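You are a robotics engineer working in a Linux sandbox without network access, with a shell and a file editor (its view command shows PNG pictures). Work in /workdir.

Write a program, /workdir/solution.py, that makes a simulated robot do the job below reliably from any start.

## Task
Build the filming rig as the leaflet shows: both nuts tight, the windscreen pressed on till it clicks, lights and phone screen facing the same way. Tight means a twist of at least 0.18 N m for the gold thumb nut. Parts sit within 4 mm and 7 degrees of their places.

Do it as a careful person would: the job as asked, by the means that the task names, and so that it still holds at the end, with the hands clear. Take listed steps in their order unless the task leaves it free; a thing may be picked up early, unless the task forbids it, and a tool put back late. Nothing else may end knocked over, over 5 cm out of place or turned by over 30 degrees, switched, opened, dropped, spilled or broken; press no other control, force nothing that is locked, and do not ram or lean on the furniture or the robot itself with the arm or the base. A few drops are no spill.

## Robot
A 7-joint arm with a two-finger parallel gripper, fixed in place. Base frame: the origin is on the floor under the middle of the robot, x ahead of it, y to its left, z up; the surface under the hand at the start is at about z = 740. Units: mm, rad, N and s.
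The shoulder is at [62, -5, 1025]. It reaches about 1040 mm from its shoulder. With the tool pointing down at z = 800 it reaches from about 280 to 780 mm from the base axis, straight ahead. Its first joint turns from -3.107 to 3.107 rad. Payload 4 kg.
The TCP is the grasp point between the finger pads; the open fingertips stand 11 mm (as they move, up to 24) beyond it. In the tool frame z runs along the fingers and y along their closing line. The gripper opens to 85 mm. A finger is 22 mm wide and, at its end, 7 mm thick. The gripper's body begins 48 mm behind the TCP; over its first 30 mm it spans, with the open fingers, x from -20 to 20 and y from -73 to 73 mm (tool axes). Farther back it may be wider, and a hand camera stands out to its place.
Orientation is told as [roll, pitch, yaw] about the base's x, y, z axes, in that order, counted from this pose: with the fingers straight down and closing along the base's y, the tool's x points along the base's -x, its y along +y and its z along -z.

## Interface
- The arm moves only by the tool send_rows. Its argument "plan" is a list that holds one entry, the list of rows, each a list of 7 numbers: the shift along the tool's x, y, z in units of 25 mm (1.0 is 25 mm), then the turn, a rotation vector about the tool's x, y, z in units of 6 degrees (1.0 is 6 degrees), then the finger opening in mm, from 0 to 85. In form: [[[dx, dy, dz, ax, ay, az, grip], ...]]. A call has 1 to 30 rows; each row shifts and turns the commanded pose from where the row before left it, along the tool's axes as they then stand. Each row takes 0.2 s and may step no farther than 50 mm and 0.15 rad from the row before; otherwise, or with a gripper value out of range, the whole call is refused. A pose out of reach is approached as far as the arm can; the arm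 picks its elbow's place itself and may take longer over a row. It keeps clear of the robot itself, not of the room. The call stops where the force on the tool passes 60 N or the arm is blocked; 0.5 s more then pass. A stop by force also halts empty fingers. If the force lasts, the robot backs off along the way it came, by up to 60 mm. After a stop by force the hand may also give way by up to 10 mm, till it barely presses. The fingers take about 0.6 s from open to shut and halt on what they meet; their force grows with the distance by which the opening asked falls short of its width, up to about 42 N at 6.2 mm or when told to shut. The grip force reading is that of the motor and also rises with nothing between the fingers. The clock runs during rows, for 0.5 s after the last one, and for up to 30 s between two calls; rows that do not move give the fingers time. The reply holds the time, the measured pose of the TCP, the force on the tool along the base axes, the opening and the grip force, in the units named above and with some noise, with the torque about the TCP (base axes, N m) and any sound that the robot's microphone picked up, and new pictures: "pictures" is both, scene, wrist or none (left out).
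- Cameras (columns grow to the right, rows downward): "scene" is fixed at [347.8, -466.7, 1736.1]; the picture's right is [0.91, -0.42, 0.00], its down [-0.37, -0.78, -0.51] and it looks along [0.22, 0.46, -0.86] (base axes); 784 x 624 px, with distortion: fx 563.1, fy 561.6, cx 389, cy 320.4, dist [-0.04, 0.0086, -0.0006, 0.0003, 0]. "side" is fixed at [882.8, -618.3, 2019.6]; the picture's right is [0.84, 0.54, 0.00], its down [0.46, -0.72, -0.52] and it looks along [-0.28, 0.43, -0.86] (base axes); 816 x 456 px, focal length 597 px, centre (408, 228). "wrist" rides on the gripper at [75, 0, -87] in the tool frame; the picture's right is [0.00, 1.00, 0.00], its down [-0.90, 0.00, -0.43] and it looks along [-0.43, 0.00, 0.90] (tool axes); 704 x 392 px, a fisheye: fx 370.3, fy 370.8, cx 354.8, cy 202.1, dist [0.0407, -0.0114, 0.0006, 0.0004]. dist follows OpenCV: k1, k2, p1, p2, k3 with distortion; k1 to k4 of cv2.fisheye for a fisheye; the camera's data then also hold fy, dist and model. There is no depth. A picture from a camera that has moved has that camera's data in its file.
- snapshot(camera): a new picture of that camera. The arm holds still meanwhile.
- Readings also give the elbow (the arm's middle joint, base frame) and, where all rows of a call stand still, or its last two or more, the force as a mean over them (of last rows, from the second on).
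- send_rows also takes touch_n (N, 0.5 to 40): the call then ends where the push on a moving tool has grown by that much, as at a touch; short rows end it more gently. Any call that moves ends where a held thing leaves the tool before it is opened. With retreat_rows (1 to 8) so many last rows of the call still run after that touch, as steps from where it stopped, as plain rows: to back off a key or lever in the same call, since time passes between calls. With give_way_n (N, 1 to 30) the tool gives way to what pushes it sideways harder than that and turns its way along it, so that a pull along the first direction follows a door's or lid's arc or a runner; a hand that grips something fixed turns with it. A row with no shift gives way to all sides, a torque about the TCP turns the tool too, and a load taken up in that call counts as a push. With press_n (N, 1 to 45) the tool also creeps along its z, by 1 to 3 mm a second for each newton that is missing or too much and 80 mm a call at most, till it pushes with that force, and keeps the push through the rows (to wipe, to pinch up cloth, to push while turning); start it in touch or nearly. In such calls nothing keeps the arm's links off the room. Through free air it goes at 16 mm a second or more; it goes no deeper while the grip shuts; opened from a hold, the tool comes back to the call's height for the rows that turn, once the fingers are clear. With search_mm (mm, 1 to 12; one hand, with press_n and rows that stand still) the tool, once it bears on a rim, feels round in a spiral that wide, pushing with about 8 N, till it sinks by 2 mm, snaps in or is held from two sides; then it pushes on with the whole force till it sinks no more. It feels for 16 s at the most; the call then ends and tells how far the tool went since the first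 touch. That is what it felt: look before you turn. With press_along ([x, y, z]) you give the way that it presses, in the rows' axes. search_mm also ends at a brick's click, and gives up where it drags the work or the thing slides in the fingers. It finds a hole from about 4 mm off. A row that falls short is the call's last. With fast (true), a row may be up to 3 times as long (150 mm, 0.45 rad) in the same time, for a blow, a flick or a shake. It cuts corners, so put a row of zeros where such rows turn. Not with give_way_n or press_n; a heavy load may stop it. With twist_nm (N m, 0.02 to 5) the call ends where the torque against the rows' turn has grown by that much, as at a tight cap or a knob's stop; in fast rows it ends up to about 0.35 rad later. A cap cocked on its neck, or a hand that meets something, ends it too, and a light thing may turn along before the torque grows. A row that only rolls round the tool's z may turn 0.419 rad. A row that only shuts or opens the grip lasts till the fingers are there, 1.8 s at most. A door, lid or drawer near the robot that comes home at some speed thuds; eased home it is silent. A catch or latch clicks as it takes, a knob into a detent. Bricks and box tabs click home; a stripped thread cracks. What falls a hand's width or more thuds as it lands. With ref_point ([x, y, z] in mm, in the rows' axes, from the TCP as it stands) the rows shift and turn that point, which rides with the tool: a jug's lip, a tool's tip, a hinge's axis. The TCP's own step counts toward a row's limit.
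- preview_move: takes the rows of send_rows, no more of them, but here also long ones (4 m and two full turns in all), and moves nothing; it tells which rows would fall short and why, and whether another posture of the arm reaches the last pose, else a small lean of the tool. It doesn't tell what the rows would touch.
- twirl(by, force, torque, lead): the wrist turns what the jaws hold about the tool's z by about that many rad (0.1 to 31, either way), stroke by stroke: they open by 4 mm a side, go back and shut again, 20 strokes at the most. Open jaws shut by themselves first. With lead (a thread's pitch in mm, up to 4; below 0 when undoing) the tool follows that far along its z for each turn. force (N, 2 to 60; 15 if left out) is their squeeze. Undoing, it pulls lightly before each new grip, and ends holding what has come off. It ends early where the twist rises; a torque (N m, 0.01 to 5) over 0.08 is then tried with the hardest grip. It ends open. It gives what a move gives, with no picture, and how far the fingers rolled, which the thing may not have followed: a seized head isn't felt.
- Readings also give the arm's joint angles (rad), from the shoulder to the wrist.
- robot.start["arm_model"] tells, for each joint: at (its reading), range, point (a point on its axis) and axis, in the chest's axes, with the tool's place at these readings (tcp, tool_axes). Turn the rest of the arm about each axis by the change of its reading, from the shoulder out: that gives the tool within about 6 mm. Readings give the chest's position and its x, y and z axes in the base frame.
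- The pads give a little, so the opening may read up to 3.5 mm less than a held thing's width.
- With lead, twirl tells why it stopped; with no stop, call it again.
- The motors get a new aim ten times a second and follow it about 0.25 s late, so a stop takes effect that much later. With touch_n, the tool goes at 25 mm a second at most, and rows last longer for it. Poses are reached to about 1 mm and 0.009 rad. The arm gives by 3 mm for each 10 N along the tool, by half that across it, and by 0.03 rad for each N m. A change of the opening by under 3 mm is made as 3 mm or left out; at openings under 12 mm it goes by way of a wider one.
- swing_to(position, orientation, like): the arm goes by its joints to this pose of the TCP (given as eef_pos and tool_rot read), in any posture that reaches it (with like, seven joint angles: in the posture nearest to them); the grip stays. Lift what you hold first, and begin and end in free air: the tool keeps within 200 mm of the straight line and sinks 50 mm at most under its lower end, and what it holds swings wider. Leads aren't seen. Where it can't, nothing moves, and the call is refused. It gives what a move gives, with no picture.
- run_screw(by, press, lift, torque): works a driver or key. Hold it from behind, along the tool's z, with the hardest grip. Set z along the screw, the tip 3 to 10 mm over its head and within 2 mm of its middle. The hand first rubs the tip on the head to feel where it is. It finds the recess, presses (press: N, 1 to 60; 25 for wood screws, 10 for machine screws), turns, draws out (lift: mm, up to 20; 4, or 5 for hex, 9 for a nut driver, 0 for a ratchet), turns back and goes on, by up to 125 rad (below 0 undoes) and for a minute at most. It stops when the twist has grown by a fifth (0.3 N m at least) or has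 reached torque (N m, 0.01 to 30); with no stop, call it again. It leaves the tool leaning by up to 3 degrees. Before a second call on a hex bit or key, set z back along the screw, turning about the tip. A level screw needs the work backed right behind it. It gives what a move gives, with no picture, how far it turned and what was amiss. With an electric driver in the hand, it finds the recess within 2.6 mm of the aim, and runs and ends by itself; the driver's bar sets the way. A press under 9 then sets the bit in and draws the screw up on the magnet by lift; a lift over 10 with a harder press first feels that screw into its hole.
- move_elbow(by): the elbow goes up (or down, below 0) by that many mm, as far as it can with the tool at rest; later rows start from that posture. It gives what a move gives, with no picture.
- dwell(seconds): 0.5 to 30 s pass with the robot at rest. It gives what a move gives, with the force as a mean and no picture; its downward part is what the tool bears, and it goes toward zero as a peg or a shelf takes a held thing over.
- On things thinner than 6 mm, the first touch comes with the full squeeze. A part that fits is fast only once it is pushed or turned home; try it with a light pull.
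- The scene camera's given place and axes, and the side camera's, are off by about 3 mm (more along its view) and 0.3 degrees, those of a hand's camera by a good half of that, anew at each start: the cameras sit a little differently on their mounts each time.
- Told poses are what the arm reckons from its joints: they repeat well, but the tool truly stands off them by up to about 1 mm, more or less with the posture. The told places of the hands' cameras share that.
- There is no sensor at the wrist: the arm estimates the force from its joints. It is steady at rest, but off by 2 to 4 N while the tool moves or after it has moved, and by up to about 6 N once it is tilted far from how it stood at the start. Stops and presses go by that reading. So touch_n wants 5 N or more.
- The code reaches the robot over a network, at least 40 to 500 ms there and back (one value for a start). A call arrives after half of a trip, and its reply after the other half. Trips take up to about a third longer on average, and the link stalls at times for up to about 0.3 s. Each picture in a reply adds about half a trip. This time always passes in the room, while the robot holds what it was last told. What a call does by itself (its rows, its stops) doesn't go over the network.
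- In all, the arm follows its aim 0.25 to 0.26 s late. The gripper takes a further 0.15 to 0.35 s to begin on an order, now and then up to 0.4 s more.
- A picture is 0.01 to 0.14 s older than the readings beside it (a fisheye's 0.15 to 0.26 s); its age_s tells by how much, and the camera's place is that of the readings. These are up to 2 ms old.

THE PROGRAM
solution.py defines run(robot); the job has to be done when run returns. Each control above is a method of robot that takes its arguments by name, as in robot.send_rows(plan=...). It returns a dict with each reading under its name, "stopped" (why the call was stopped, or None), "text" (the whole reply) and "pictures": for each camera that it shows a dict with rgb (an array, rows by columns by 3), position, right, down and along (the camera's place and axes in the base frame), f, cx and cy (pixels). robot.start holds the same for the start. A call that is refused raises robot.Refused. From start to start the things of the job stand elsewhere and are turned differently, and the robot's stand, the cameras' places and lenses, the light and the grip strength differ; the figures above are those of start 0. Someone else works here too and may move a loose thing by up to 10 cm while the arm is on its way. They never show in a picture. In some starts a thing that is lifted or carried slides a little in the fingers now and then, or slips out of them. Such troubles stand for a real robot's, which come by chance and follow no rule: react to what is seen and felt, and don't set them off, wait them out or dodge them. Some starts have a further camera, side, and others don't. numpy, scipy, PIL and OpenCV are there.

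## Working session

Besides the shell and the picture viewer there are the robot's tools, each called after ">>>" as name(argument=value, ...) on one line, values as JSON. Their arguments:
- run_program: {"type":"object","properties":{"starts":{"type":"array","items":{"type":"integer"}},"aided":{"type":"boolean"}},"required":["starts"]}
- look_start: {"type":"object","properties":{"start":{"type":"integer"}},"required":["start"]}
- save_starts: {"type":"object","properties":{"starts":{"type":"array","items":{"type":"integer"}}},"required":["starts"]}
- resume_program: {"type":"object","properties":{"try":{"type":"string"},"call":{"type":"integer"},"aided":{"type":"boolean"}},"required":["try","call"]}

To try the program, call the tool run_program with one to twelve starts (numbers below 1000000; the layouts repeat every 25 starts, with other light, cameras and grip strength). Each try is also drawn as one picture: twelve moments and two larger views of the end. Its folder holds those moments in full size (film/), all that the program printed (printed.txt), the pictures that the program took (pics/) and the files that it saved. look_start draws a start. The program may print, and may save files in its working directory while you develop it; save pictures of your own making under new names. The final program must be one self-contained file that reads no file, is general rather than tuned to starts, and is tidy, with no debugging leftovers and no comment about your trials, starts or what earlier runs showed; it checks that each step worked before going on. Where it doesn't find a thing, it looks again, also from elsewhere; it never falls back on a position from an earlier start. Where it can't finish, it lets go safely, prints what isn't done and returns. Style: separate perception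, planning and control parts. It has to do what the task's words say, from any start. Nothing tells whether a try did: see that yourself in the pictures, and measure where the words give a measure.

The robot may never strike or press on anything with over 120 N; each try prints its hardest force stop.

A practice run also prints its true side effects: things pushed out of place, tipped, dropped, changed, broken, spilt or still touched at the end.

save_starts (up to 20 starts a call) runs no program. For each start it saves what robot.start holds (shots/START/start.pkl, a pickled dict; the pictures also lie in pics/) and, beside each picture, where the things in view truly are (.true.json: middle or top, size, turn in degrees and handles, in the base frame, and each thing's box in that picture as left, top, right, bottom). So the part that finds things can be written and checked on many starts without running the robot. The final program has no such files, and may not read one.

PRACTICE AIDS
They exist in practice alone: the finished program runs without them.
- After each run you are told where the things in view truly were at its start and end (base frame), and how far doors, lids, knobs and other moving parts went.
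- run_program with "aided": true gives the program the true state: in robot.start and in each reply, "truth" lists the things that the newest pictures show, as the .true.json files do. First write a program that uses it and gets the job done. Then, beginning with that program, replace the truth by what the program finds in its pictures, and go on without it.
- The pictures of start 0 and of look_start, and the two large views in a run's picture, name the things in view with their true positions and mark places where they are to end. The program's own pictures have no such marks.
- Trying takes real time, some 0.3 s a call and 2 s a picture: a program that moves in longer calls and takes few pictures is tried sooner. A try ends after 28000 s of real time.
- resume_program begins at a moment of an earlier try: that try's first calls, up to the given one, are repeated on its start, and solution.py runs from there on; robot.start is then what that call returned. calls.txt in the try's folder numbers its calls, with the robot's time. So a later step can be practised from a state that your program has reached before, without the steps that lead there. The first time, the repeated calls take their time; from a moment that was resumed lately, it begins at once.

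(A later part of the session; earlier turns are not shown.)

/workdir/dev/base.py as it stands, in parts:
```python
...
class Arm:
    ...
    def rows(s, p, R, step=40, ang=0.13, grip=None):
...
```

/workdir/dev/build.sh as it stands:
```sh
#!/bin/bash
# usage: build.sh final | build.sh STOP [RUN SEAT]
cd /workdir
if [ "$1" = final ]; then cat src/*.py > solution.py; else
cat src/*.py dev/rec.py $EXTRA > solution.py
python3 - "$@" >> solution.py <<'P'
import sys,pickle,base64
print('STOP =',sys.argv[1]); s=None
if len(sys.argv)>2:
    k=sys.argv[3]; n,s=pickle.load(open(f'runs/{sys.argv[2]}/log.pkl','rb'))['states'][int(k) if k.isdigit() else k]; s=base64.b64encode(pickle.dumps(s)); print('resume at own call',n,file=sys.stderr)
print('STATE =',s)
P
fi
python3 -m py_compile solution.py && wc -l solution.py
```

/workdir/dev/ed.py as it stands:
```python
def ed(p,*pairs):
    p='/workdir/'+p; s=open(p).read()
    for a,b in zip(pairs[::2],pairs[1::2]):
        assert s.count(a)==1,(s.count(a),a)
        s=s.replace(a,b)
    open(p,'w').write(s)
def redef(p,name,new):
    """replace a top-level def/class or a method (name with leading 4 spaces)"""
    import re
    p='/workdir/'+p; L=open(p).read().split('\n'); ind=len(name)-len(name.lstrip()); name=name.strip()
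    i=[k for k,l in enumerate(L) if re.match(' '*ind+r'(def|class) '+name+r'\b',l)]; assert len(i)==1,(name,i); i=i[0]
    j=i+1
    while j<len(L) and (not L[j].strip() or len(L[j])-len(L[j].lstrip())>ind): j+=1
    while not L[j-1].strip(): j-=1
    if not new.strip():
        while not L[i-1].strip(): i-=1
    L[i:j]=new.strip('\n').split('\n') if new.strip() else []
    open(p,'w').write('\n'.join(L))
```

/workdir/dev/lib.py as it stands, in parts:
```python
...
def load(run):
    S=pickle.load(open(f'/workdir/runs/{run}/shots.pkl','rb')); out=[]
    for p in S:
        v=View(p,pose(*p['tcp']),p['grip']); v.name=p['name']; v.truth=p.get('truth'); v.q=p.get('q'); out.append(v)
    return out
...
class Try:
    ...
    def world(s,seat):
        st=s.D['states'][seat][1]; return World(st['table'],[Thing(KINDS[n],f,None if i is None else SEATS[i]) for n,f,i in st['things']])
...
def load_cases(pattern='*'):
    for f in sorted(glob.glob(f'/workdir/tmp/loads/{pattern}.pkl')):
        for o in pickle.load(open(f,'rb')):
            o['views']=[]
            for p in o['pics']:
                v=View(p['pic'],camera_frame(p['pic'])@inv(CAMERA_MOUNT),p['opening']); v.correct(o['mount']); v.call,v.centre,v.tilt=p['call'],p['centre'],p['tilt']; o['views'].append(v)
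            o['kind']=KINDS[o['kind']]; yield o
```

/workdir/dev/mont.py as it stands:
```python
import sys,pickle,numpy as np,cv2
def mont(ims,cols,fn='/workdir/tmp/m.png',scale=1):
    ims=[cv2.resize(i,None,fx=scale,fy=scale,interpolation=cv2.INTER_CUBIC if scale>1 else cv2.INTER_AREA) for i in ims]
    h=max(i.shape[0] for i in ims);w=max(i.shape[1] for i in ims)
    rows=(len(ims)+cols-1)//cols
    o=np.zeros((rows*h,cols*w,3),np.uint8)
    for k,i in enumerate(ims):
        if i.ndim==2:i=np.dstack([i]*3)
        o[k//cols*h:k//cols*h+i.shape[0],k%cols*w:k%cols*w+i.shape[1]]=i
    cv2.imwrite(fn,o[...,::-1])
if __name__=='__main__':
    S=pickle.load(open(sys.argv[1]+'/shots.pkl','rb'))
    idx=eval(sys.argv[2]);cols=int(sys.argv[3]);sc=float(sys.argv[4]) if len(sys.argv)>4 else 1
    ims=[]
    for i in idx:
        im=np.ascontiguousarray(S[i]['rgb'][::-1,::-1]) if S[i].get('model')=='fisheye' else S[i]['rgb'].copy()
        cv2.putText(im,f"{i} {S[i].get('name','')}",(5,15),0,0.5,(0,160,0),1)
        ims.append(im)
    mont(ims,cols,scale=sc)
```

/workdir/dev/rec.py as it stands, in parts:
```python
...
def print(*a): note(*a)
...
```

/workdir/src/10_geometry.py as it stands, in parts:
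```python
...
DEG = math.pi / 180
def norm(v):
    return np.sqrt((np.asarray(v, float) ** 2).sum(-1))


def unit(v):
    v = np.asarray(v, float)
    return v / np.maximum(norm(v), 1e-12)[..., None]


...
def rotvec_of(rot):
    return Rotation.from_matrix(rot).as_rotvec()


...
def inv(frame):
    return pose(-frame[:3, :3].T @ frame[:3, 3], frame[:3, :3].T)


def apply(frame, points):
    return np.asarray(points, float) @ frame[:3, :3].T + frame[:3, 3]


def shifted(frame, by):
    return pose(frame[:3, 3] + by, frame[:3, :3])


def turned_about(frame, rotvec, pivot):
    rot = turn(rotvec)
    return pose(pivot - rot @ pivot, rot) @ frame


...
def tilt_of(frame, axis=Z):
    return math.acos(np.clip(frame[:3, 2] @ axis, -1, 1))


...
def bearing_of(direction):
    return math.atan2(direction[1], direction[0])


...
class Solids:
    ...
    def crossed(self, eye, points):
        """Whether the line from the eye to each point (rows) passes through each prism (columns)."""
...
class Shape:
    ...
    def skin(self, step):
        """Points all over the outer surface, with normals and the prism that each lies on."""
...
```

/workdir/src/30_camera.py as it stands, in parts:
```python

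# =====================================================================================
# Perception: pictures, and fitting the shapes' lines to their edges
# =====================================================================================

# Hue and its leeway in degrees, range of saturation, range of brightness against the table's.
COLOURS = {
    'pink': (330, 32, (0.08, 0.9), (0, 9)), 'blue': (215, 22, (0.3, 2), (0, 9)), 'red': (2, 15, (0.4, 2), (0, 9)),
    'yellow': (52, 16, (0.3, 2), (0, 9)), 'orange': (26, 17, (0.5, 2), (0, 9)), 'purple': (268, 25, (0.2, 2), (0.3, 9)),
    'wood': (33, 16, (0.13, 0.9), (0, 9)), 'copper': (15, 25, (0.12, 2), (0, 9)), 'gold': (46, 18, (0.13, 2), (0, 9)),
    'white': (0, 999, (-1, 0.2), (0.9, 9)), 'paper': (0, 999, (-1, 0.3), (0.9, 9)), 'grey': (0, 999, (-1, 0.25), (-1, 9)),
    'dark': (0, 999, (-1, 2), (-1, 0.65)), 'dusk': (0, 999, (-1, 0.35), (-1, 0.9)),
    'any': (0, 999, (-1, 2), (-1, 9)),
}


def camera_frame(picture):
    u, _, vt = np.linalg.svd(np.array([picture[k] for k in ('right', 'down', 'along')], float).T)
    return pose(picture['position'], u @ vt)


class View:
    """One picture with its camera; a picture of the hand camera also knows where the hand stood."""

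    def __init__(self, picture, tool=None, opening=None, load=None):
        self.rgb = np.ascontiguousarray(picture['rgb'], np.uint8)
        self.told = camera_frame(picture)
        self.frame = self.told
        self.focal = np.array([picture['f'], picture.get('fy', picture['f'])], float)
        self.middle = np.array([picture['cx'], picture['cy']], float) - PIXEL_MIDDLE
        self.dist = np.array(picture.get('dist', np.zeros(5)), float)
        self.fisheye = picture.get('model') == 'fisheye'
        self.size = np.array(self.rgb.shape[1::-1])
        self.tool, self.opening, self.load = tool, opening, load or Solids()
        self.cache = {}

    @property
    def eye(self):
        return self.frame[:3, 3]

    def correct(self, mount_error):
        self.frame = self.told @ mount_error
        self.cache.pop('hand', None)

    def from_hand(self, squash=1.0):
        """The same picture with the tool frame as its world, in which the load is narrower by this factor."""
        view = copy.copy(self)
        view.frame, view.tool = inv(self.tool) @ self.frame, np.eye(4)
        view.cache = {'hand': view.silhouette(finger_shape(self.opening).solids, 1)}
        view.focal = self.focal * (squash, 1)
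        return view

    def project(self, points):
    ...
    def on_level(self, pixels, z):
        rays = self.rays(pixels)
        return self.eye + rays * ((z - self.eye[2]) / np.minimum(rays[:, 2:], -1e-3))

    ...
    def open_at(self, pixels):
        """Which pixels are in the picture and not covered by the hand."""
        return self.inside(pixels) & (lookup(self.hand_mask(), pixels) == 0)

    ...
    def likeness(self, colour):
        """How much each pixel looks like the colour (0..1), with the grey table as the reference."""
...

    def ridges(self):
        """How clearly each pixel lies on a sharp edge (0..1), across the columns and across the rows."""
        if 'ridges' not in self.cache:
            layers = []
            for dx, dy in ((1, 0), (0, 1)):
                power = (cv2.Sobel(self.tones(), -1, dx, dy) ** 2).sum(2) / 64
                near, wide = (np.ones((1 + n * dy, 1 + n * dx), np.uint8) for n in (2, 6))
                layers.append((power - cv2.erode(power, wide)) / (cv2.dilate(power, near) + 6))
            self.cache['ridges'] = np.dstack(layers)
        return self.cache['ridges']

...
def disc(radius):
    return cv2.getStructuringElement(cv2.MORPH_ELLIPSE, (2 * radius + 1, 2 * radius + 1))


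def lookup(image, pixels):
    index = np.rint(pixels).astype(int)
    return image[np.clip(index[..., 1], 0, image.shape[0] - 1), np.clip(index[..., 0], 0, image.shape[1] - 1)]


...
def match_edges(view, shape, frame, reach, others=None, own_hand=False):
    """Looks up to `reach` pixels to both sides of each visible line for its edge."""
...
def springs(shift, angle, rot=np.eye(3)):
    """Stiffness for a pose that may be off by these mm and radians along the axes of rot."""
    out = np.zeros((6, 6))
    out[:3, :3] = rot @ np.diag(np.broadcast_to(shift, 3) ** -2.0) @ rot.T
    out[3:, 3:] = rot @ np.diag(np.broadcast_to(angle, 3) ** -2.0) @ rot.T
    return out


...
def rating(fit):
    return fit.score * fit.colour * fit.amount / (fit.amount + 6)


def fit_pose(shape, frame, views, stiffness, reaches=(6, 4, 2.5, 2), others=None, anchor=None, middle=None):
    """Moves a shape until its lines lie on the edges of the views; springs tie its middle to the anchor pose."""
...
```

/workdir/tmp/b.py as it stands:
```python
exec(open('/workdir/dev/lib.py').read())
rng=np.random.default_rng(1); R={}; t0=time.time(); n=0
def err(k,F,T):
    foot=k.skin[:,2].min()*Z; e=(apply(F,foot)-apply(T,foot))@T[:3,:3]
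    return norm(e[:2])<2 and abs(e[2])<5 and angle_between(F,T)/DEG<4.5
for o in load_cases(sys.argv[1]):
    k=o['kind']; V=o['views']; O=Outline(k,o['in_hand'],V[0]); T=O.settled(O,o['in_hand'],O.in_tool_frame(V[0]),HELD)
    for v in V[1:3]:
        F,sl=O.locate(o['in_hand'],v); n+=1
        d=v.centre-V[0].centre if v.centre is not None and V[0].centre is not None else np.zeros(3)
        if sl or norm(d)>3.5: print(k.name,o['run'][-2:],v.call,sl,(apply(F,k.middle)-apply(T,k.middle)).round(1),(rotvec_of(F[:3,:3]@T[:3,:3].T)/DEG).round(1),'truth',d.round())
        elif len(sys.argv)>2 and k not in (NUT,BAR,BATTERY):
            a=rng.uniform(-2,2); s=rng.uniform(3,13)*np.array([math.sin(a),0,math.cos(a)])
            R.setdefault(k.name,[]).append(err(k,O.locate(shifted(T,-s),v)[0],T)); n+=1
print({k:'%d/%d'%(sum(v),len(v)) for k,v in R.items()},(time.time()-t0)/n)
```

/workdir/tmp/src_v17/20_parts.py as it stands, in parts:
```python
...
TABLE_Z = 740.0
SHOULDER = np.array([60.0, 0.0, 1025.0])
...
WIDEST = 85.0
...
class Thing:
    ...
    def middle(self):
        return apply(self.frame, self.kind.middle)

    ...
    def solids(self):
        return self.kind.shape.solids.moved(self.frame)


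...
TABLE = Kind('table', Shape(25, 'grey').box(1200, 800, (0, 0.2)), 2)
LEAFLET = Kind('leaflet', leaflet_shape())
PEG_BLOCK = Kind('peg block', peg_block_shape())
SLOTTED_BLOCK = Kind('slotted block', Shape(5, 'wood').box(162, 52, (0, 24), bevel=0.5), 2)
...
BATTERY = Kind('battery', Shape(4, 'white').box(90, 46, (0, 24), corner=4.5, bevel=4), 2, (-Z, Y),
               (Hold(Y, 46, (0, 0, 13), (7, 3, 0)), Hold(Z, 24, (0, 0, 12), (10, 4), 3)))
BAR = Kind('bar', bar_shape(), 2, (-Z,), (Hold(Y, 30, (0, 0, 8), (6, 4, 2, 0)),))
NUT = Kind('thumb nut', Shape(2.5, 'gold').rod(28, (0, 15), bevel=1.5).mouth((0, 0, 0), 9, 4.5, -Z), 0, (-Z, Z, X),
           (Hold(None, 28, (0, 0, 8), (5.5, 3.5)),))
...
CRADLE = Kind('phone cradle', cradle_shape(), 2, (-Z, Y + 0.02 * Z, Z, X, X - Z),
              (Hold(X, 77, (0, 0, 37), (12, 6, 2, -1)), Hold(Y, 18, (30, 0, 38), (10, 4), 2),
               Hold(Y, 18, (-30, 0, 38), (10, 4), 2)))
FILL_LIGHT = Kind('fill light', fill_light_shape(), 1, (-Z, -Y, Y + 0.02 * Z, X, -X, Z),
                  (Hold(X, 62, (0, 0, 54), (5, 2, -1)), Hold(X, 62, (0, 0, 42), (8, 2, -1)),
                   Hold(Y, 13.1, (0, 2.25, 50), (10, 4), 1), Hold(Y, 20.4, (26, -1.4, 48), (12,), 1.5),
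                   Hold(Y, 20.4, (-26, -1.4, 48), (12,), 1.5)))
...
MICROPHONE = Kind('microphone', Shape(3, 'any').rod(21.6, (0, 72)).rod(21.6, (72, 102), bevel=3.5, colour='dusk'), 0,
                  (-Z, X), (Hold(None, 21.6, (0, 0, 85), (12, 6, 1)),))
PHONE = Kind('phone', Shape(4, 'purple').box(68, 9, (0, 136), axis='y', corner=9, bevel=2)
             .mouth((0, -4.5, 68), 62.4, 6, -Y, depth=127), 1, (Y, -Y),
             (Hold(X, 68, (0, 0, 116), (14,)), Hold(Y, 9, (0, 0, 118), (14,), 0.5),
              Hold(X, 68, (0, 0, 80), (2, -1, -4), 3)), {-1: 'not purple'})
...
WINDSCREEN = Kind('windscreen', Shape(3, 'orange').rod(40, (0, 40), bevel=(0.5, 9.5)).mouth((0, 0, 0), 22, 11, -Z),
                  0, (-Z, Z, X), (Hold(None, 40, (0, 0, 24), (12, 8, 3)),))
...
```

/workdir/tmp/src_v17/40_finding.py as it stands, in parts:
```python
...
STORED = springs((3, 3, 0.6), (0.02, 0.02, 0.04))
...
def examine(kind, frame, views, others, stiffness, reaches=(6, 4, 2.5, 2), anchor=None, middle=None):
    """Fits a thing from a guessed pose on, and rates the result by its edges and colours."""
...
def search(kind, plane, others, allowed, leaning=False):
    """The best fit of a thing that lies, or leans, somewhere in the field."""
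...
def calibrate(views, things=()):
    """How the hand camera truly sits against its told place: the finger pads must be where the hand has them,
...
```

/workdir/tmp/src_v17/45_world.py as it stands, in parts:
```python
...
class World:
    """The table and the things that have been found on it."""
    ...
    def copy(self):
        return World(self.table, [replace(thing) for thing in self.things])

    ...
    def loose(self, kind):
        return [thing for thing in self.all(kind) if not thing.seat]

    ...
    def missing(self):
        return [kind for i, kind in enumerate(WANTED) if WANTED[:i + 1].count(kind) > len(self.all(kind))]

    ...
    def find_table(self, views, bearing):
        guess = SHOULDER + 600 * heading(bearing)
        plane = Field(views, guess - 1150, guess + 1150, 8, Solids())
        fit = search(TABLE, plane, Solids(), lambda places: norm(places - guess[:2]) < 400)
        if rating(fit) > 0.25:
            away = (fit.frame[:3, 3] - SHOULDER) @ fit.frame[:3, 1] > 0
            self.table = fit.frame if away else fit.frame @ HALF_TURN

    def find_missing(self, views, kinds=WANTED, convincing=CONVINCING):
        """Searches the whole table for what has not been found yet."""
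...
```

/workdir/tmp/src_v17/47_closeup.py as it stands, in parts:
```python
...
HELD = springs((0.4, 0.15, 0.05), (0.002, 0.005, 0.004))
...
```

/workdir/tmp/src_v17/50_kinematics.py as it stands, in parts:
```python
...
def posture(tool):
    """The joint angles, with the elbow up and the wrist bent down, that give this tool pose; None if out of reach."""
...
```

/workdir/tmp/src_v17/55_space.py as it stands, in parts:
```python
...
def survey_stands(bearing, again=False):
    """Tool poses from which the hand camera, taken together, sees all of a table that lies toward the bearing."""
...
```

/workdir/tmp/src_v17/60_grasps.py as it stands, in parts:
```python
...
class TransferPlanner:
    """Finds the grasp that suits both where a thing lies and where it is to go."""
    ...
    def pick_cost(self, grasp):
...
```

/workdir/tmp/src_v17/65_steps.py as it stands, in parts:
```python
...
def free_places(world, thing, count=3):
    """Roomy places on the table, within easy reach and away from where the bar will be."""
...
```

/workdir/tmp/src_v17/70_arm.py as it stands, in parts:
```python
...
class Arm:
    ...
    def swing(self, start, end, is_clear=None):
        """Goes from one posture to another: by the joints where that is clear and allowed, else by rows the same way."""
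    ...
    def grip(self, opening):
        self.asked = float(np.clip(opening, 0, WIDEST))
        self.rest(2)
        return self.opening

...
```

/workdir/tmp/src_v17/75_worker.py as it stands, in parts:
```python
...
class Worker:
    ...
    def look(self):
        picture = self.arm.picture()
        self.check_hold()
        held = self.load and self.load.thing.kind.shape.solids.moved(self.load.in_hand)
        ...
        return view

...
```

View /workdir/tmp/m.png

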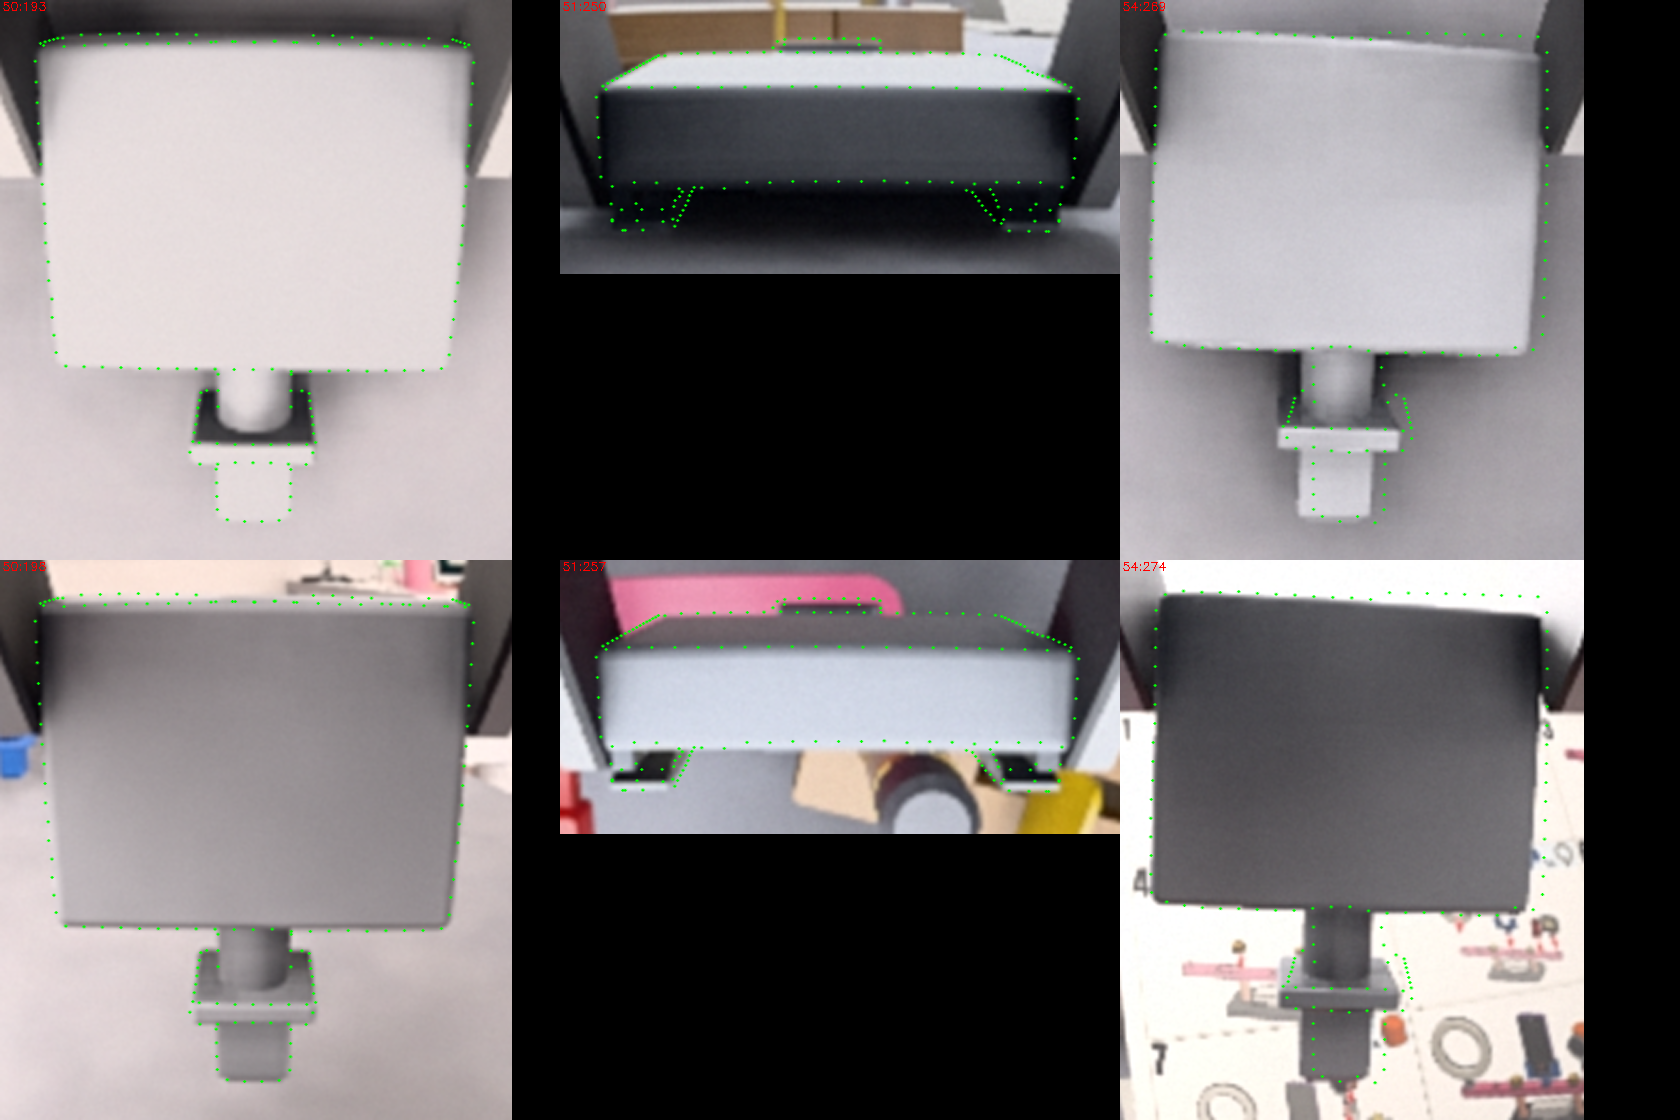

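```bash
cd /workdir && export OMP_NUM_THREADS=1 OPENBLAS_NUM_THREADS=1; cat > tmp/a.py <<'P'
exec(open('/workdir/dev/lib.py').read())
cases=[o for o in load_cases() if o['kind'] in (FILL_LIGHT,PHONE,BATTERY,CRADLE,MICROPHONE)]
for g in (1,1.6,2.2,3):
    def tones(self):
        if 'tones' not in self.cache:
            x=self.rgb.astype(np.float32)+2
            lin=cv2.GaussianBlur(x**g,(0,0),.6); r,gg,b=lin.transpose(2,0,1)
            self.cache['tones']=np.dstack([(r + 2 * gg + b) / 4, 0.6 * (r - gg), 0.6 * ((r + gg) / 2 - b)])
        return self.cache['tones']
    def edges_across(self, pixels, normals, reach):
        offsets = np.arange(-reach - 1.5, reach + 1.6, 0.5)
        along = normals[:, ::-1] * (1, -1)
        grid = (pixels[:, None, None] + normals[:, None, None] * offsets[:, None] + along[:, None, None] * np.array([-2.0, -1, 0, 1, 2])[:, None, None]).astype(np.float32)
        tones = cv2.remap(self.tones(), grid.reshape(len(pixels), -1, 2), None, cv2.INTER_LINEAR, borderMode=cv2.BORDER_REPLICATE).reshape(len(pixels), 5, -1, 3).mean(1)
        tones=tones/(g*tones[...,0].mean(1)**(1-1/g))[:,None,None]
        return offsets[2:-2], norm(tones[:, 4:] + tones[:, 3:-1] - tones[:, 1:-3] - tones[:, :-4]) / 3
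    View.tones=tones; View.edges_across=edges_across
    D=[];S=[]
    for o in cases:
        k=o['kind']; V=[v.from_hand() for v in o['views'][:3]]
        M=[]
        for v in V:
            f=fit_pose(k.shape,o['in_hand'],[v],HELD,(4,3,2,2),middle=apply(inv(o['in_hand']),PAD_MIDDLE)); S.append(f.score); M.append(match_edges(v,k.shape,f.frame,2.5))
        for m in M[1:]:
            _,i,j=np.intersect1d(M[0].number,m.number,return_indices=True); ok=(M[0].trust[i]>.9)&(m.trust[j]>.9); D+=list((m.gap[j]-M[0].gap[i])[ok])
    D=np.abs(D); print(g,len(D),np.percentile(D,(50,75,90)),np.mean(S))
P
python3 tmp/a.py
```

```text
1 7120 [0.34 0.73 1.49] 0.6401176810440965
1.6 7078 [0.3  0.68 1.4 ] 0.6404247375276226
2.2 7057 [0.3  0.68 1.41] 0.6317162011410259
3 7043 [0.35 0.74 1.55] 0.6148691627963059
```

```bash
cd /workdir && export OMP_NUM_THREADS=1 OPENBLAS_NUM_THREADS=1; python3 - <<'P'
import sys; sys.path.insert(0,'dev')
from ed import *
redef('src/30_camera.py','    ridges','''
    def ridges(self):
        """How clearly each pixel lies on a sharp edge (0..1), across the columns and across the rows."""
        layers = []
        for dx, dy in ((1, 0), (0, 1)):
            power = (cv2.Sobel(self.tones(), -1, dx, dy) ** 2).sum(2) / 64
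            near, wide = (np.ones((1 + n * dy, 1 + n * dx), np.uint8) for n in (2, 6))
            layers.append((power - cv2.erode(power, wide)) / (cv2.dilate(power, near) + 6))
        return np.dstack(layers)
''')
open('src/48_load.py','w').write('''
# =====================================================================================
# Perception: the part in the fingers
# =====================================================================================

PAD_MIDDLE = 10 * Z
GRASPED = springs((0.4, 0.15, 0.05), (0.008, 0.005, 0.012))
HELD = springs((0.4, 0.15, 0.05), (0.002, 0.005, 0.004))
SLID = springs((0.4, 0.2, 0.3), (0.006, 0.005, 0.006))
SLIDES = np.array([(x, 0, z) for x in np.linspace(-15, 15, 51) for z in range(-10, 21)])
FINE_SLIDES = np.array([(x, 0, z) for x in np.linspace(-0.4, 0.4, 5) for z in np.linspace(-0.6, 0.6, 5)])
PIVOTS = [0] + [side * angle for angle in (1.5, 3, 5, 7, 9, 12, 15, 19, 24, 30) for side in (1, -1)]


class Outline:
    """A held part's lines, corrected by what the picture taken at the grasp shows of them."""

    def __init__(self, kind):
        self.kind, self.step = kind, kind.shape.step
        count = len(kind.shape.lines) + 2 * len(kind.shape.barrels)
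        self.offset, self.worth = np.zeros((count, 3)), np.ones(count)

    def contours(self, eye):
        point, along, out, weight, number = self.kind.shape.contours(eye)
        return point + self.offset[number], along, out, weight * self.worth[number], number

    def in_tool_frame(self, view):
        return view.from_hand(view.opening / self.kind.size[0] if self.kind is WINDSCREEN else 1)

    def settled(self, in_hand, view, stiffness, reaches=(4, 3, 2, 2)):
        return fit_pose(self, in_hand, [view], stiffness, reaches, middle=apply(inv(in_hand), PAD_MIDDLE)).frame

    def learn(self, in_hand, view):
        """Takes in the picture of the grasp; gives the part's pose in the tool frame as that shows it."""
        view = self.in_tool_frame(view)
        in_hand = self.settled(in_hand, view, GRASPED, (6, 5, 4, 3, 2, 2))
        found = match_edges(view, self, in_hand, 3)
        if found:
            gap = 0.6 * found.gap * found.trust / norm(found.slope) ** 2
            self.offset[found.number] = gap[:, None] * found.slope @ in_hand[:3, :3]
            self.worth *= 0.6
            self.worth[found.number] = 0.4 + 0.6 * found.trust
        return in_hand

    def edge_support(self, view, ridges, frame, slides):
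        """For each slide from this pose: how much of the lines lies on edges, and how much is in sight.
        A line counts by how far a slide moves it across itself."""
        points, along, _, weight, _ = self.contours(apply(inv(frame), view.eye))
        points = apply(frame, points)
        flow = view.flow(points)[1]
        run = np.einsum('nij,nj->ni', flow, along @ frame[:3, :3].T)
        normals = unit(run[:, ::-1] * (-1, 1))
        telling = 0.04 + norm(np.einsum('ni,nij->nj', normals, flow)[:, ::2]) / 3
        pixels = view.project(points + slides[:, None]).astype(np.float32)
        weight = weight * np.minimum(norm(run) * self.step / 4, 1) * telling * view.open_at(pixels)
        hits = (cv2.remap(ridges, pixels, None, cv2.INTER_LINEAR) * normals ** 2).sum(2)
        return (weight * (hits - 0.2)).sum(1), weight.sum(1)

    def off_colour(self, view, frame, slides):
        """For each slide from this pose: the share of the surface that is seen in a wrong colour."""
        kind, eye = self.kind, apply(inv(frame), view.eye)
        some = np.random.default_rng(0).permutation(len(kind.skin))[:150]
        some = some[(unit(eye - kind.skin[some]) * kind.normals[some]).sum(1) > 0.15]
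        some = some[~kind.shape.solids.crossed(eye, kind.skin[some] + 1.5 * kind.normals[some]).any(1)]
        wrong = np.zeros(len(slides))
        for colour in np.unique(kind.paint[some]):
            pixels = view.project(apply(frame, kind.skin[some[kind.paint[some] == colour]]) + slides[:, None])
            wrong += ((1.0 - lookup(view.likeness(colour), pixels)) * view.open_at(pixels)).sum(1, dtype=float)
        return wrong / max(len(some), 1)

    def locate(self, in_hand, view, depth_felt=False):
        """Where the part sits in the tool frame now, and whether it has slid or turned from where it sat.
        If a touch has just told how far down it reaches, that is not doubted."""
        down, view = -view.tool[2, :3], self.in_tool_frame(view)
        sharp = view.ridges()
        scale = math.sqrt(20 * self.edge_support(view, sharp, in_hand, SLIDES)[1].max() + 1)

        def merit(frame, angle, slides, ridges=sharp):
            sunk = slides @ down
            unlikely = (0.005 * norm(slides) + 0.005 * np.maximum(-sunk, 0) + 0.015 * abs(angle) ** 0.75
                        + 0.05 * depth_felt * sunk ** 2 + 0.15 * self.off_colour(view, frame, slides))
            return self.edge_support(view, ridges, frame, slides)[0] / scale - unlikely

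        guesses = []
        for angle in PIVOTS:
            frame = turned_about(in_hand, angle * DEG * Y, PAD_MIDDLE)
            coarse = merit(frame, angle, SLIDES)
            for _ in range(2 if angle else 8):
                slides = SLIDES[coarse.argmax()] + FINE_SLIDES
                coarse[norm(SLIDES - slides.mean(0)) < 1.5] = -np.inf
                fine = merit(frame, angle, slides)
                guesses.append((fine.max(), frame, angle, slides[[fine.argmax()]]))
        _, frame, angle, slide = max(guesses, key=lambda guess: guess[0])
        firm, lenient = self.settled(in_hand, view, HELD), cv2.dilate(sharp, disc(1))
        if merit(frame, angle, slide, lenient) < 1.1 * merit(firm, 0, 0 * slide, lenient) + 0.01:
            return firm, False
        return self.settled(shifted(frame, slide[0]), view, SLID), True
''')
ed('tmp/b.py',"O=Outline(k,o['in_hand'],V[0]); T=O.settled(O,o['in_hand'],O.in_tool_frame(V[0]),HELD)","O=Outline(k); T=O.learn(o['in_hand'],V[0]); foot=k.skin[:,2].min()*Z; e=apply(T,foot)-apply(o['in_hand'],foot)\n    if norm(e)>1: print('   learn',k.name,o['run'][-2:],V[0].call,e.round(1),(rotvec_of(T[:3,:3]@o['in_hand'][:3,:3].T)/DEG).round(1))","O.locate(o['in_hand'],v)","O.locate(T,v)")
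P
python3 tmp/b.py '017_start5[012]' 0 & python3 tmp/b.py '017_start5[34567]' 1; wait
```

```text
   learn fill light 53 29 [-0.5  0.9  0.1] [-0.7 -0.1  0.4]
fill light 53 187 True [ 2.  -0.1  1.4] [ 0.   3.  -0.1] truth [4. 0. 3.]
fill light 53 189 True [ 2.  -0.1  1.3] [ 0.   2.9 -0.1] truth [ 4. -1.  2.]
pop shield 53 362 True [-0.8 -0.1  7. ] [ 0.1 -1.6  0. ] truth [ 1. -0.  8.]
pop shield 53 364 True [ 0.1 -0.1  7. ] [ 0.1 -0.   0. ] truth [1. 1. 8.]
fill light 54 110 True [-0.9  0.   2.9] [-0.   3.1  0. ] truth [2. 0. 4.]
fill light 54 114 True [-0.2 -0.   2.4] [-0.   5.  -0.1] truth [ 2. -1.  4.]
   learn fill light 54 269 [-0.   2.5  0.1] [-0.5 -0.1  1.9]
fill light 54 274 True [-0.2  0.1  1.4] [-0.1  2.9 -0. ] truth [ 1.  1. -1.]
fill light 54 276 True [-0.3  0.2  1.7] [-0.2  1.5  0. ] truth [ 1.  1. -0.]
ring light 54 356 True [-6.7 -0.2  0.7] [-0. -0. -0.] truth [-7.  3.  2.]
ring light 54 358 True [-6.7 -0.2  0.8] [-0. -0. -0.] truth [-8.  3.  1.]
   learn phone 55 337 [ 0.1 -1.2 -0. ] [0.6 0.  0.3]
fill light 56 76 True [-1.4 -0.2  3.3] [ 0.1 -1.4  0.1] truth [ 1. -0.  2.]
{'fill light': '5/5', 'microphone mount': '6/6', 'phone cradle': '6/6', 'ring light': '4/4', 'microphone': '4/4', 'phone': '4/4', 'light filter': '4/4', 'windscreen': '4/4', 'pop shield': '2/2'} 0.8625888785054862
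   learn ring light 50 266 [-0.7 -0.9  0.1] [ 0.5 -0.2  0.4]
   learn fill light 51 250 [-1.3  0.2 -0.3] [-0.  -0.3 -0.2]
fill light 52 51 True [-2.5  0.1  4.6] [-0.   1.6 -0. ] truth [ 0. -2.  4.]
bar 52 141 True [0.4 0.  2.2] [-0.   0.1 -0. ] truth [-0.  0.  2.]
bar 52 143 True [0.4 0.  2.2] [-0.   0.1 -0. ] truth [-0.  0.  3.]
phone cradle 52 313 True [0.2 0.  5.8] [-0.2 -0.1 -0.1] truth [1. 0. 7.]
phone cradle 52 315 True [0.1 0.1 5.9] [-0.2 -0.1  0.1] truth [-0.  0.  6.]
light filter 52 434 True [-1.7  0.6 15.7] [-0.5 -0.   0.1] truth [-3. -1. 15.]
light filter 52 436 True [ 8.4 -0.6  2.4] [ 0.4 -0.  -0.6] truth [-2.  1. 14.]
{'microphone mount': '8/8', 'fill light': '7/8', 'phone cradle': '4/4', 'ring light': '6/6', 'microphone': '6/6', 'phone': '5/6', 'light filter': '4/4', 'pop shield': '4/4', 'windscreen': '2/2'} 0.905219596862793
```

```bash
cd /workdir && export OMP_NUM_THREADS=1 OPENBLAS_NUM_THREADS=1; cat >> dev/lib.py <<'P'
def top_view(W,marks=(),bodies=(),k=.55):
    im=np.full((int(1250*k),int(1750*k),3),255,np.uint8); px=lambda p:np.rint(np.stack([950-p[...,1],1200-p[...,0]],-1)*k).astype(np.int32)
    cv2.polylines(im,[cv2.convexHull(px(apply(W.table,TABLE.skin)))],True,(0,0,0))
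    for t in W.things:
        for s in range(len(t.solids)):
            S=t.solids; c=np.array(list(itertools.product((-1,1),repeat=3)))*S.half[s]@S.rot[s].T+S.centre[s]
            cv2.polylines(im,[cv2.convexHull(px(c))],True,(200,0,0) if t.seat else (0,0,200))
        cv2.putText(im,t.kind.name[:6],tuple(px(t.middle)+(6,-6)),0,.35,(0,120,0))
    for r in (320,650,725): cv2.circle(im,tuple(px(SHOULDER)),int(r*k),(200,200,200))
    for m in marks: cv2.drawMarker(im,tuple(px(np.asarray(m))),(255,0,255),1,8)
    for b in bodies:
        for q in px(b[::3]): cv2.circle(im,tuple(q),0,(255,140,0))
    return im
P
cat > tmp/a.py <<'P'
exec(open('/workdir/dev/lib.py').read())
ims=[]
for run,seat in (('57',0),('56','end'),('54',0)):
    D=pickle.load(open(f'/workdir/runs/017_start{run}/log.pkl','rb')); T=Try.__new__(Try); T.D=D; W=T.world(seat); marks=[]
    for t in W.loose(NUT)*(run=='57'):
        P=TransferPlanner(W,t); ok=sum(any(P.pick_cost(g)<99 for g in gs) for _,_,gs in P.picks); marks=free_places(W,t)
        print(t.middle,tilt_of(t.frame)/DEG,len(P.picks),ok,marks)
    ims.append(top_view(W,marks,k=.36))
mont(ims,3,scale=1)
P
python3 tmp/a.py; for s in 50 51 52 53 54 55; do grep -A1 "  load" runs/017_start$s/notes.txt | grep refit; done | python3 -c "
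import sys,re,numpy as np
R={}
for l in sys.stdin:
    m=re.search(r'refit (.*?) (\d\.\d\d)\(.*?\) \[(.*?)\] \[(.*?)\]',l); d=np.array(m[3].split(),float); R.setdefault(m[1],[]).append((float(m[2]),np.hypot(*d[:2]),abs(d[2]),abs(float(m[4].split()[2]))))
for k,v in R.items(): v=np.array(v); print(k,len(v),'rating',np.percentile(v[:,0],(0,10,50)),'xy',np.sort(v[:,1])[-5:].round(1),'z',np.sort(v[:,2])[-3:],'yaw',np.sort(v[:,3])[-3:])"
```

```text
[ 837.41 -121.95  747.3 ] 0.0013758532508359696 98 0 [array([ 316.95, -363.32,  740.  ]), array([ 466.7, -180.6,  740. ]), array([ 320.19, -226.56,  740.  ])]
[ 837.8  -121.7   747.46] 0.0009392065045347385 100 0 [array([ 316.95, -363.32,  740.  ]), array([ 466.7, -180.6,  740. ]), array([ 320.19, -226.56,  740.  ])]
base 26 rating [0.54 0.63 0.71] xy [0.8 1.  1.  1.1 2. ] z [0.59 0.69 1.11] yaw [0.23 0.28 0.77]
bar 78 rating [0.    0.67  0.785] xy [2.  2.1 2.2 3.5 7. ] z [1.68 1.68 1.74] yaw [0.43 0.47 1.31]
microphone mount 18 rating [0.52  0.681 0.77 ] xy [0.5 1.  1.  1.3 1.4] z [0.25 0.36 0.36] yaw [0.44 0.5  0.83]
phone cradle 10 rating [0.32  0.347 0.48 ] xy [0.4 1.1 1.1 1.4 1.4] z [0.4  0.73 0.75] yaw [0.32 0.39 0.58]
fill light 21 rating [0.5  0.54 0.61] xy [0.6 0.7 0.8 1.2 1.4] z [0.45 0.5  1.13] yaw [0.76 0.86 1.24]
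microphone 7 rating [0.19  0.196 0.42 ] xy [0.3 0.5 0.6 1.  1.3] z [0.12 0.16 0.42] yaw [0.01 0.01 0.01]
```

View /workdir/tmp/m.png

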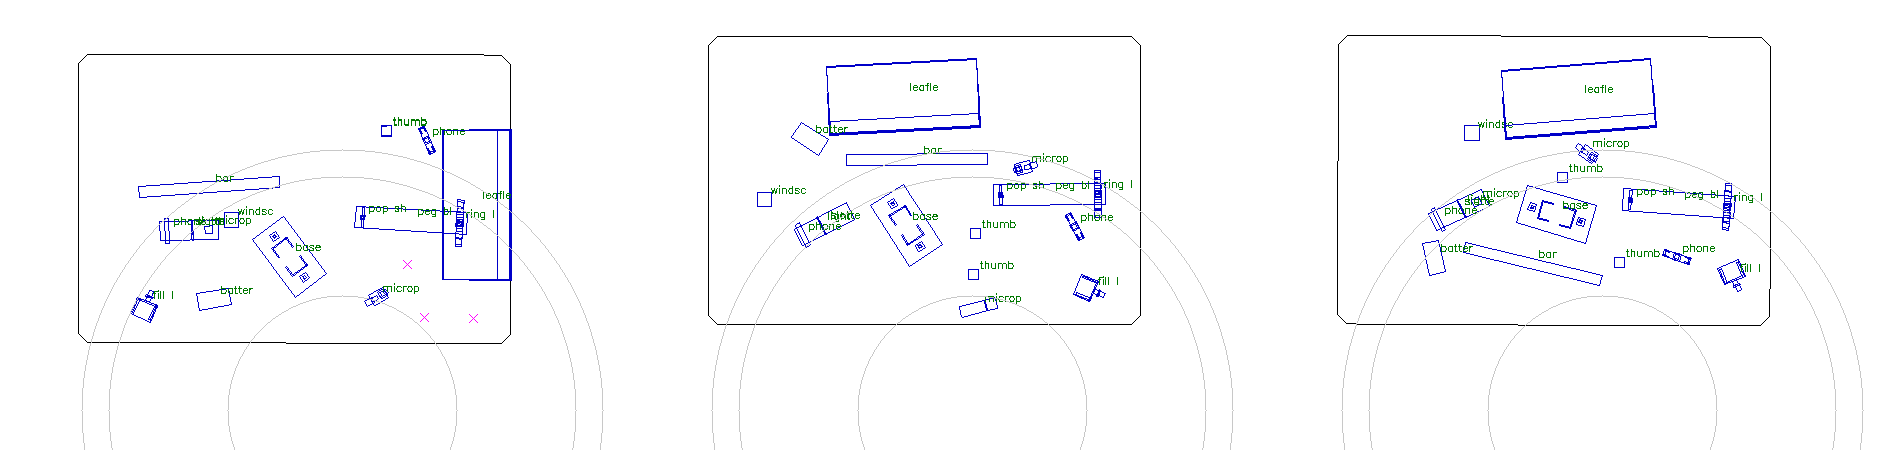

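```bash
cd /workdir && export OMP_NUM_THREADS=1 OPENBLAS_NUM_THREADS=1; cat dev/det.py; ls runs | tr '\n' ' '; head -12 runs/017_start56/notes.txt | cut -c1-150; python3 - <<'P'
import sys; sys.path.insert(0,'dev')
import cv2,glob
from mont import mont
mont([cv2.imread(sorted(glob.glob(f'runs/017_start{s}/pics/*_scene.png'))[0])[100:520,60:720,::-1].copy() for s in (56,57)],2,scale=1.2)
P
```

```text
exec(open('/workdir/dev/lib.py').read())
NAMES={'base':'rig base','battery':'battery','bar':'rig bar','thumb nut':'nut','ring light':'ring light','phone cradle':'cradle','fill light':'fill','microphone mount':'mount','light filter':'filter','microphone':'pencil','phone':'purple phone','pop shield':'pop','windscreen':'windscreen','leaflet':'rig leaflet','peg block':'peg block','slotted block':'slotted','table':'xxx'}
def truths(V):
    T={}
    for v in V:
        for t in v.truth or []: T[(t['name'],round(t['centre'][0]/20),round(t['centre'][1]/20))]=t
    return list(T.values())
def err(kind,frame,T):
    c=apply(frame,kind.middle); ts=[t for t in T if NAMES[kind.name] in t['name']]
    if not ts: return '?'
    t=min(ts,key=lambda t:norm(t['centre']-c)); tilt=math.degrees(math.acos(min(1,frame[2,2])))
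    yaw=math.degrees(math.atan2(frame[1,0],frame[0,0])); per=360/(kind.turns or 1e3)
    e=(norm(t['centre']-c),(yaw-t['yaw']+per/2)%per-per/2,tilt-t['tilt'])
    return ' e%.1f y%.0f t%.0f'%e if max(map(abs,e))>(6 if kind is LEAFLET else 3.7) else ''
if __name__=='__main__':
  for run in sys.argv[1:]:
    A=load(run);T=truths(A);V=[v for v in A if v.fisheye];t0=time.time()
    M=calibrate(V)
    found=[];known=lambda:Solids.union([k.shape.solids.moved(f) for k,f in found])
    c=np.mean([v.eye for v in V],0);c=SHOULDER+unit((c-SHOULDER)*(1,1,0))*600
    f=search(TABLE,Field(V,c-1100,c+1100,8,Solids()),Solids(),lambda p:norm(p-c[:2])<400);table=f.frame
    print('  table',f.frame[:3,3],round(f.score,2),round(f.colour,2),end=' ')
    on=lambda p:(np.abs((p-table[:2,3])@table[:2,:2])<(600,400)).all(1)
    P=apply(table,TABLE.skin);lo,hi=P.min(0),P.max(0);out=[]
    for kinds,cell,pad in (([BAR,PEG_BLOCK,SLOTTED_BLOCK,RING_LIGHT,POP_SHIELD,PHONE,FILTER,MICROPHONE,BASE,LEAFLET],4,200),([CRADLE,MOUNT,WINDSCREEN,NUT,NUT,BATTERY,FILL_LIGHT],2.5,40)):
        F=Field(V,lo-pad,hi+pad,cell,known())
        for k in kinds:
            t1=time.time();K=known()
            free=lambda p:on(p)&((K.distances(np.c_[p,np.full(len(p),745)]).min(1)>3) if len(K) else True)
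            f=search_stores(k,dict(found),V,K) if any(s[0] is k for s in STORES) else search(k,F,K,free)
            if k is SLOTTED_BLOCK:
                th=[Thing(*x) for x in found]+[Thing(k,f.frame)];M=calibrate(V,th);found[:]=[(t.kind,t.frame) for t in th[:-1]];f.frame=th[-1].frame;print(run,M[:3,3],rotvec_of(M[:3,:3])/DEG)
            if k is FILL_LIGHT and rating(f)<.45: f=max(f,search(k,F,K,free,True),key=rating)
            found.append((k,f.frame));(rating(f)<.42 or 'e' in err(k,f.frame,T)) and out.append('%s %.0f/%.0f%s'%(k.name.replace('microphone ','').replace('phone ','')[:4],100*f.score,100*f.colour,err(k,f.frame,T)))
    print('  '+' | '.join(out),'total %.0fs'%(time.time()-t0))
    pickle.dump(([(k.name,f) for k,f in found],table,M),open(f'/workdir/tmp/det_{run}.pkl','wb'))
003_start5 004_start2 005_start2 006_start9 007_start23 007_start3 008_start2 009_start25 009_start28 010_start12 010_start26 010_start27 010_start29 010_start32 010_start35 010_start41 010_start43 010_start46 010_start48 011_start8 012_start0 013_start0 014_start0 015_start0 016_start1 016_start3 017_start50 017_start51 017_start52 017_start53 017_start54 017_start55 017_start56 017_start57 [12] REFUSED swing_to it found no way there; nothing moved
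[31] survey ['phone'] []
[41] REFUSED swing_to it found no way there; nothing moved
[58] site (np.float64(-1.0), None, ['fill light']) cpu 92.06
[58] take fill light cost 2.14 w 62 tilt 6 up-tilt 90
[62]   refit fill light 0.65(0.67/1.00/157) [-0.1   0.05 -0.32] [ 0.01  0.   -0.11]  T[0.4 0.7 2.3] t90
[62]   refit microphone 0.15(0.16/1.00/70) [-9.85  4.4   0.21] [  0.02  -0.   -14.37]  T[307.6 317.1  19.4] t0
[62]   NEAR microphone 0.59(0.64/0.99/95) [ 47.91 -71.42  17.45] tilt 78  T[249.9 392.9   2.1] t0
[62]   CHANGES [['microphone'], []]
[62] take fill light cost 2.14 w 62 tilt 6 up-tilt 90
[65]   refit fill light 0.66(0.68/1.00/157) [ 0.    0.05 -0.14] [ 0.01  0.   -0.01]  T[0.4 0.6 2.5] t90
[67]   refit fill light 0.67(0.69/0.99/299) [-0.11  0.07 -0.  ] [-0.01  0.01  0.13]  T[0.5 0.6 2.5] t90
```

View /workdir/tmp/m.png

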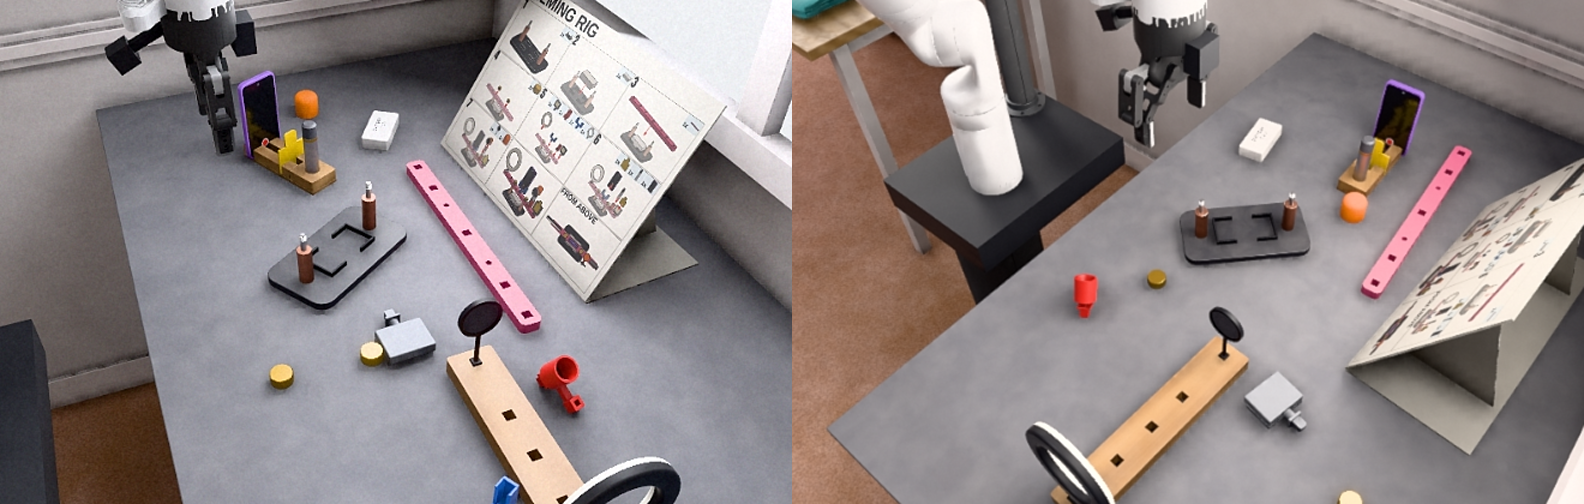

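```bash
cd /workdir && export OMP_NUM_THREADS=1 OPENBLAS_NUM_THREADS=1; cat > dev/x2.py <<'P'

def prepare(w):
    w.look()
    for again in (False, True):
        openings = itertools.chain((60, 30), itertools.repeat(WIDEST))
        for stand, opening in zip(survey_stands(w.bearing, again), openings):
            if w.arm.swing(w.arm.joints, posture(stand)):
                if opening != w.arm.asked:
                    w.arm.grip(opening)
                w.look()
    raise KeyboardInterrupt
P
EXTRA=dev/x2.py dev/build.sh 0
cat > dev/survey.py <<'P'
# survey.py NVIEWS RUN... : the first survey on recorded pictures, against the truth
exec(open('/workdir/dev/lib.py').read())
NAMES={'base':'rig base','bar':'rig bar','microphone':'pencil','phone':'purple phone','leaflet':'rig leaflet'}
def survey_data(run,n):
    T=Try(run); idx=[i for i,(nm,k,r) in enumerate(T.L) if i and not isinstance(r,str) and 'wrist' in r['pictures']][:n]
    V=[T.view(i) for i in idx]
    for v in V: v.correct(np.eye(4))
    truth={}
    for nm,k,r in T.L[:32]:
        for t in (not isinstance(r,str) and r.get('truth')) or []: truth[t['name'],tuple(np.rint(np.array(t['centre'])/30))]=t
    sc=View(T.L[0][2]['pictures']['scene'])
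    return V,bearing_of(sc.on_level(sc.middle[None],TABLE_Z)[0]-SHOULDER),list(truth.values()),sc
def errors(W,truth):
    out=[]; truth=list(truth)
    for t in W.things:
        c=[x for x in truth if NAMES.get(t.kind.name,t.kind.name) in x['name']]
        if c:
            x=min(c,key=lambda x:norm(t.middle-x['centre'])); truth.remove(x); e=norm(t.middle-x['centre']); dt=tilt_of(t.frame)/DEG-x['tilt']
            per=360/(t.kind.turns or 1e3); dy=(bearing_of(t.frame[:3,0])/DEG-x['yaw']+per/2)%per-per/2
            if e>(12 if t.kind is LEAFLET else 4.5) or (t.kind is not LEAFLET and (abs(dt)>6 or abs(dy)>6)): out.append('%s e%.0f t%.0f y%.0f'%(t.kind.name,e,dt,dy))
    return out
if __name__=='__main__':
  for run in sys.argv[2:]:
    V,b,truth,sc=survey_data(run,int(sys.argv[1])); t0=time.time()
    W,M=survey(V,b)
    low=['%s %.2f/%.2f'%(t.kind.name,f.score,f.colour) for t in W.things for f in [examine(t.kind,t.frame,V,W.solids(t),STORED,(2,))] if rating(f)<.42]
    print(run[-8:],'%.0fs'%(time.time()-t0),'MISSING' if W.missing() else '',*[k.name for k in W.missing()],'| ERR' if errors(W,truth) else '',', '.join(errors(W,truth)),'| low',', '.join(low),flush=True)
    pickle.dump(dict(table=W.table,mount=M,things=[(t.kind.name,t.frame,None) for t in W.things]),open(f'/workdir/tmp/sv_{run}.pkl','wb'))
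P
cat >> src/45_world.py <<'P'


def survey(views, bearing):
    """Finds the table, which lies toward the bearing, and the things on it; also gives how the hand camera sits."""
    world, mount_error = World(), calibrate(views)
    world.find_table(views, bearing)
    if world.table is not None:
        world.find_missing(views, (BAR, PEG_BLOCK, SLOTTED_BLOCK))
        mount_error = calibrate(views, world.things)
        world.find_missing(views)
    return world, mount_error
P
(python3 dev/survey.py 8 017_start5{1,4,6,7} 016_start{1,3} > tmp/s0.txt 2>&1 &) 
```

```text
2504 solution.py
```

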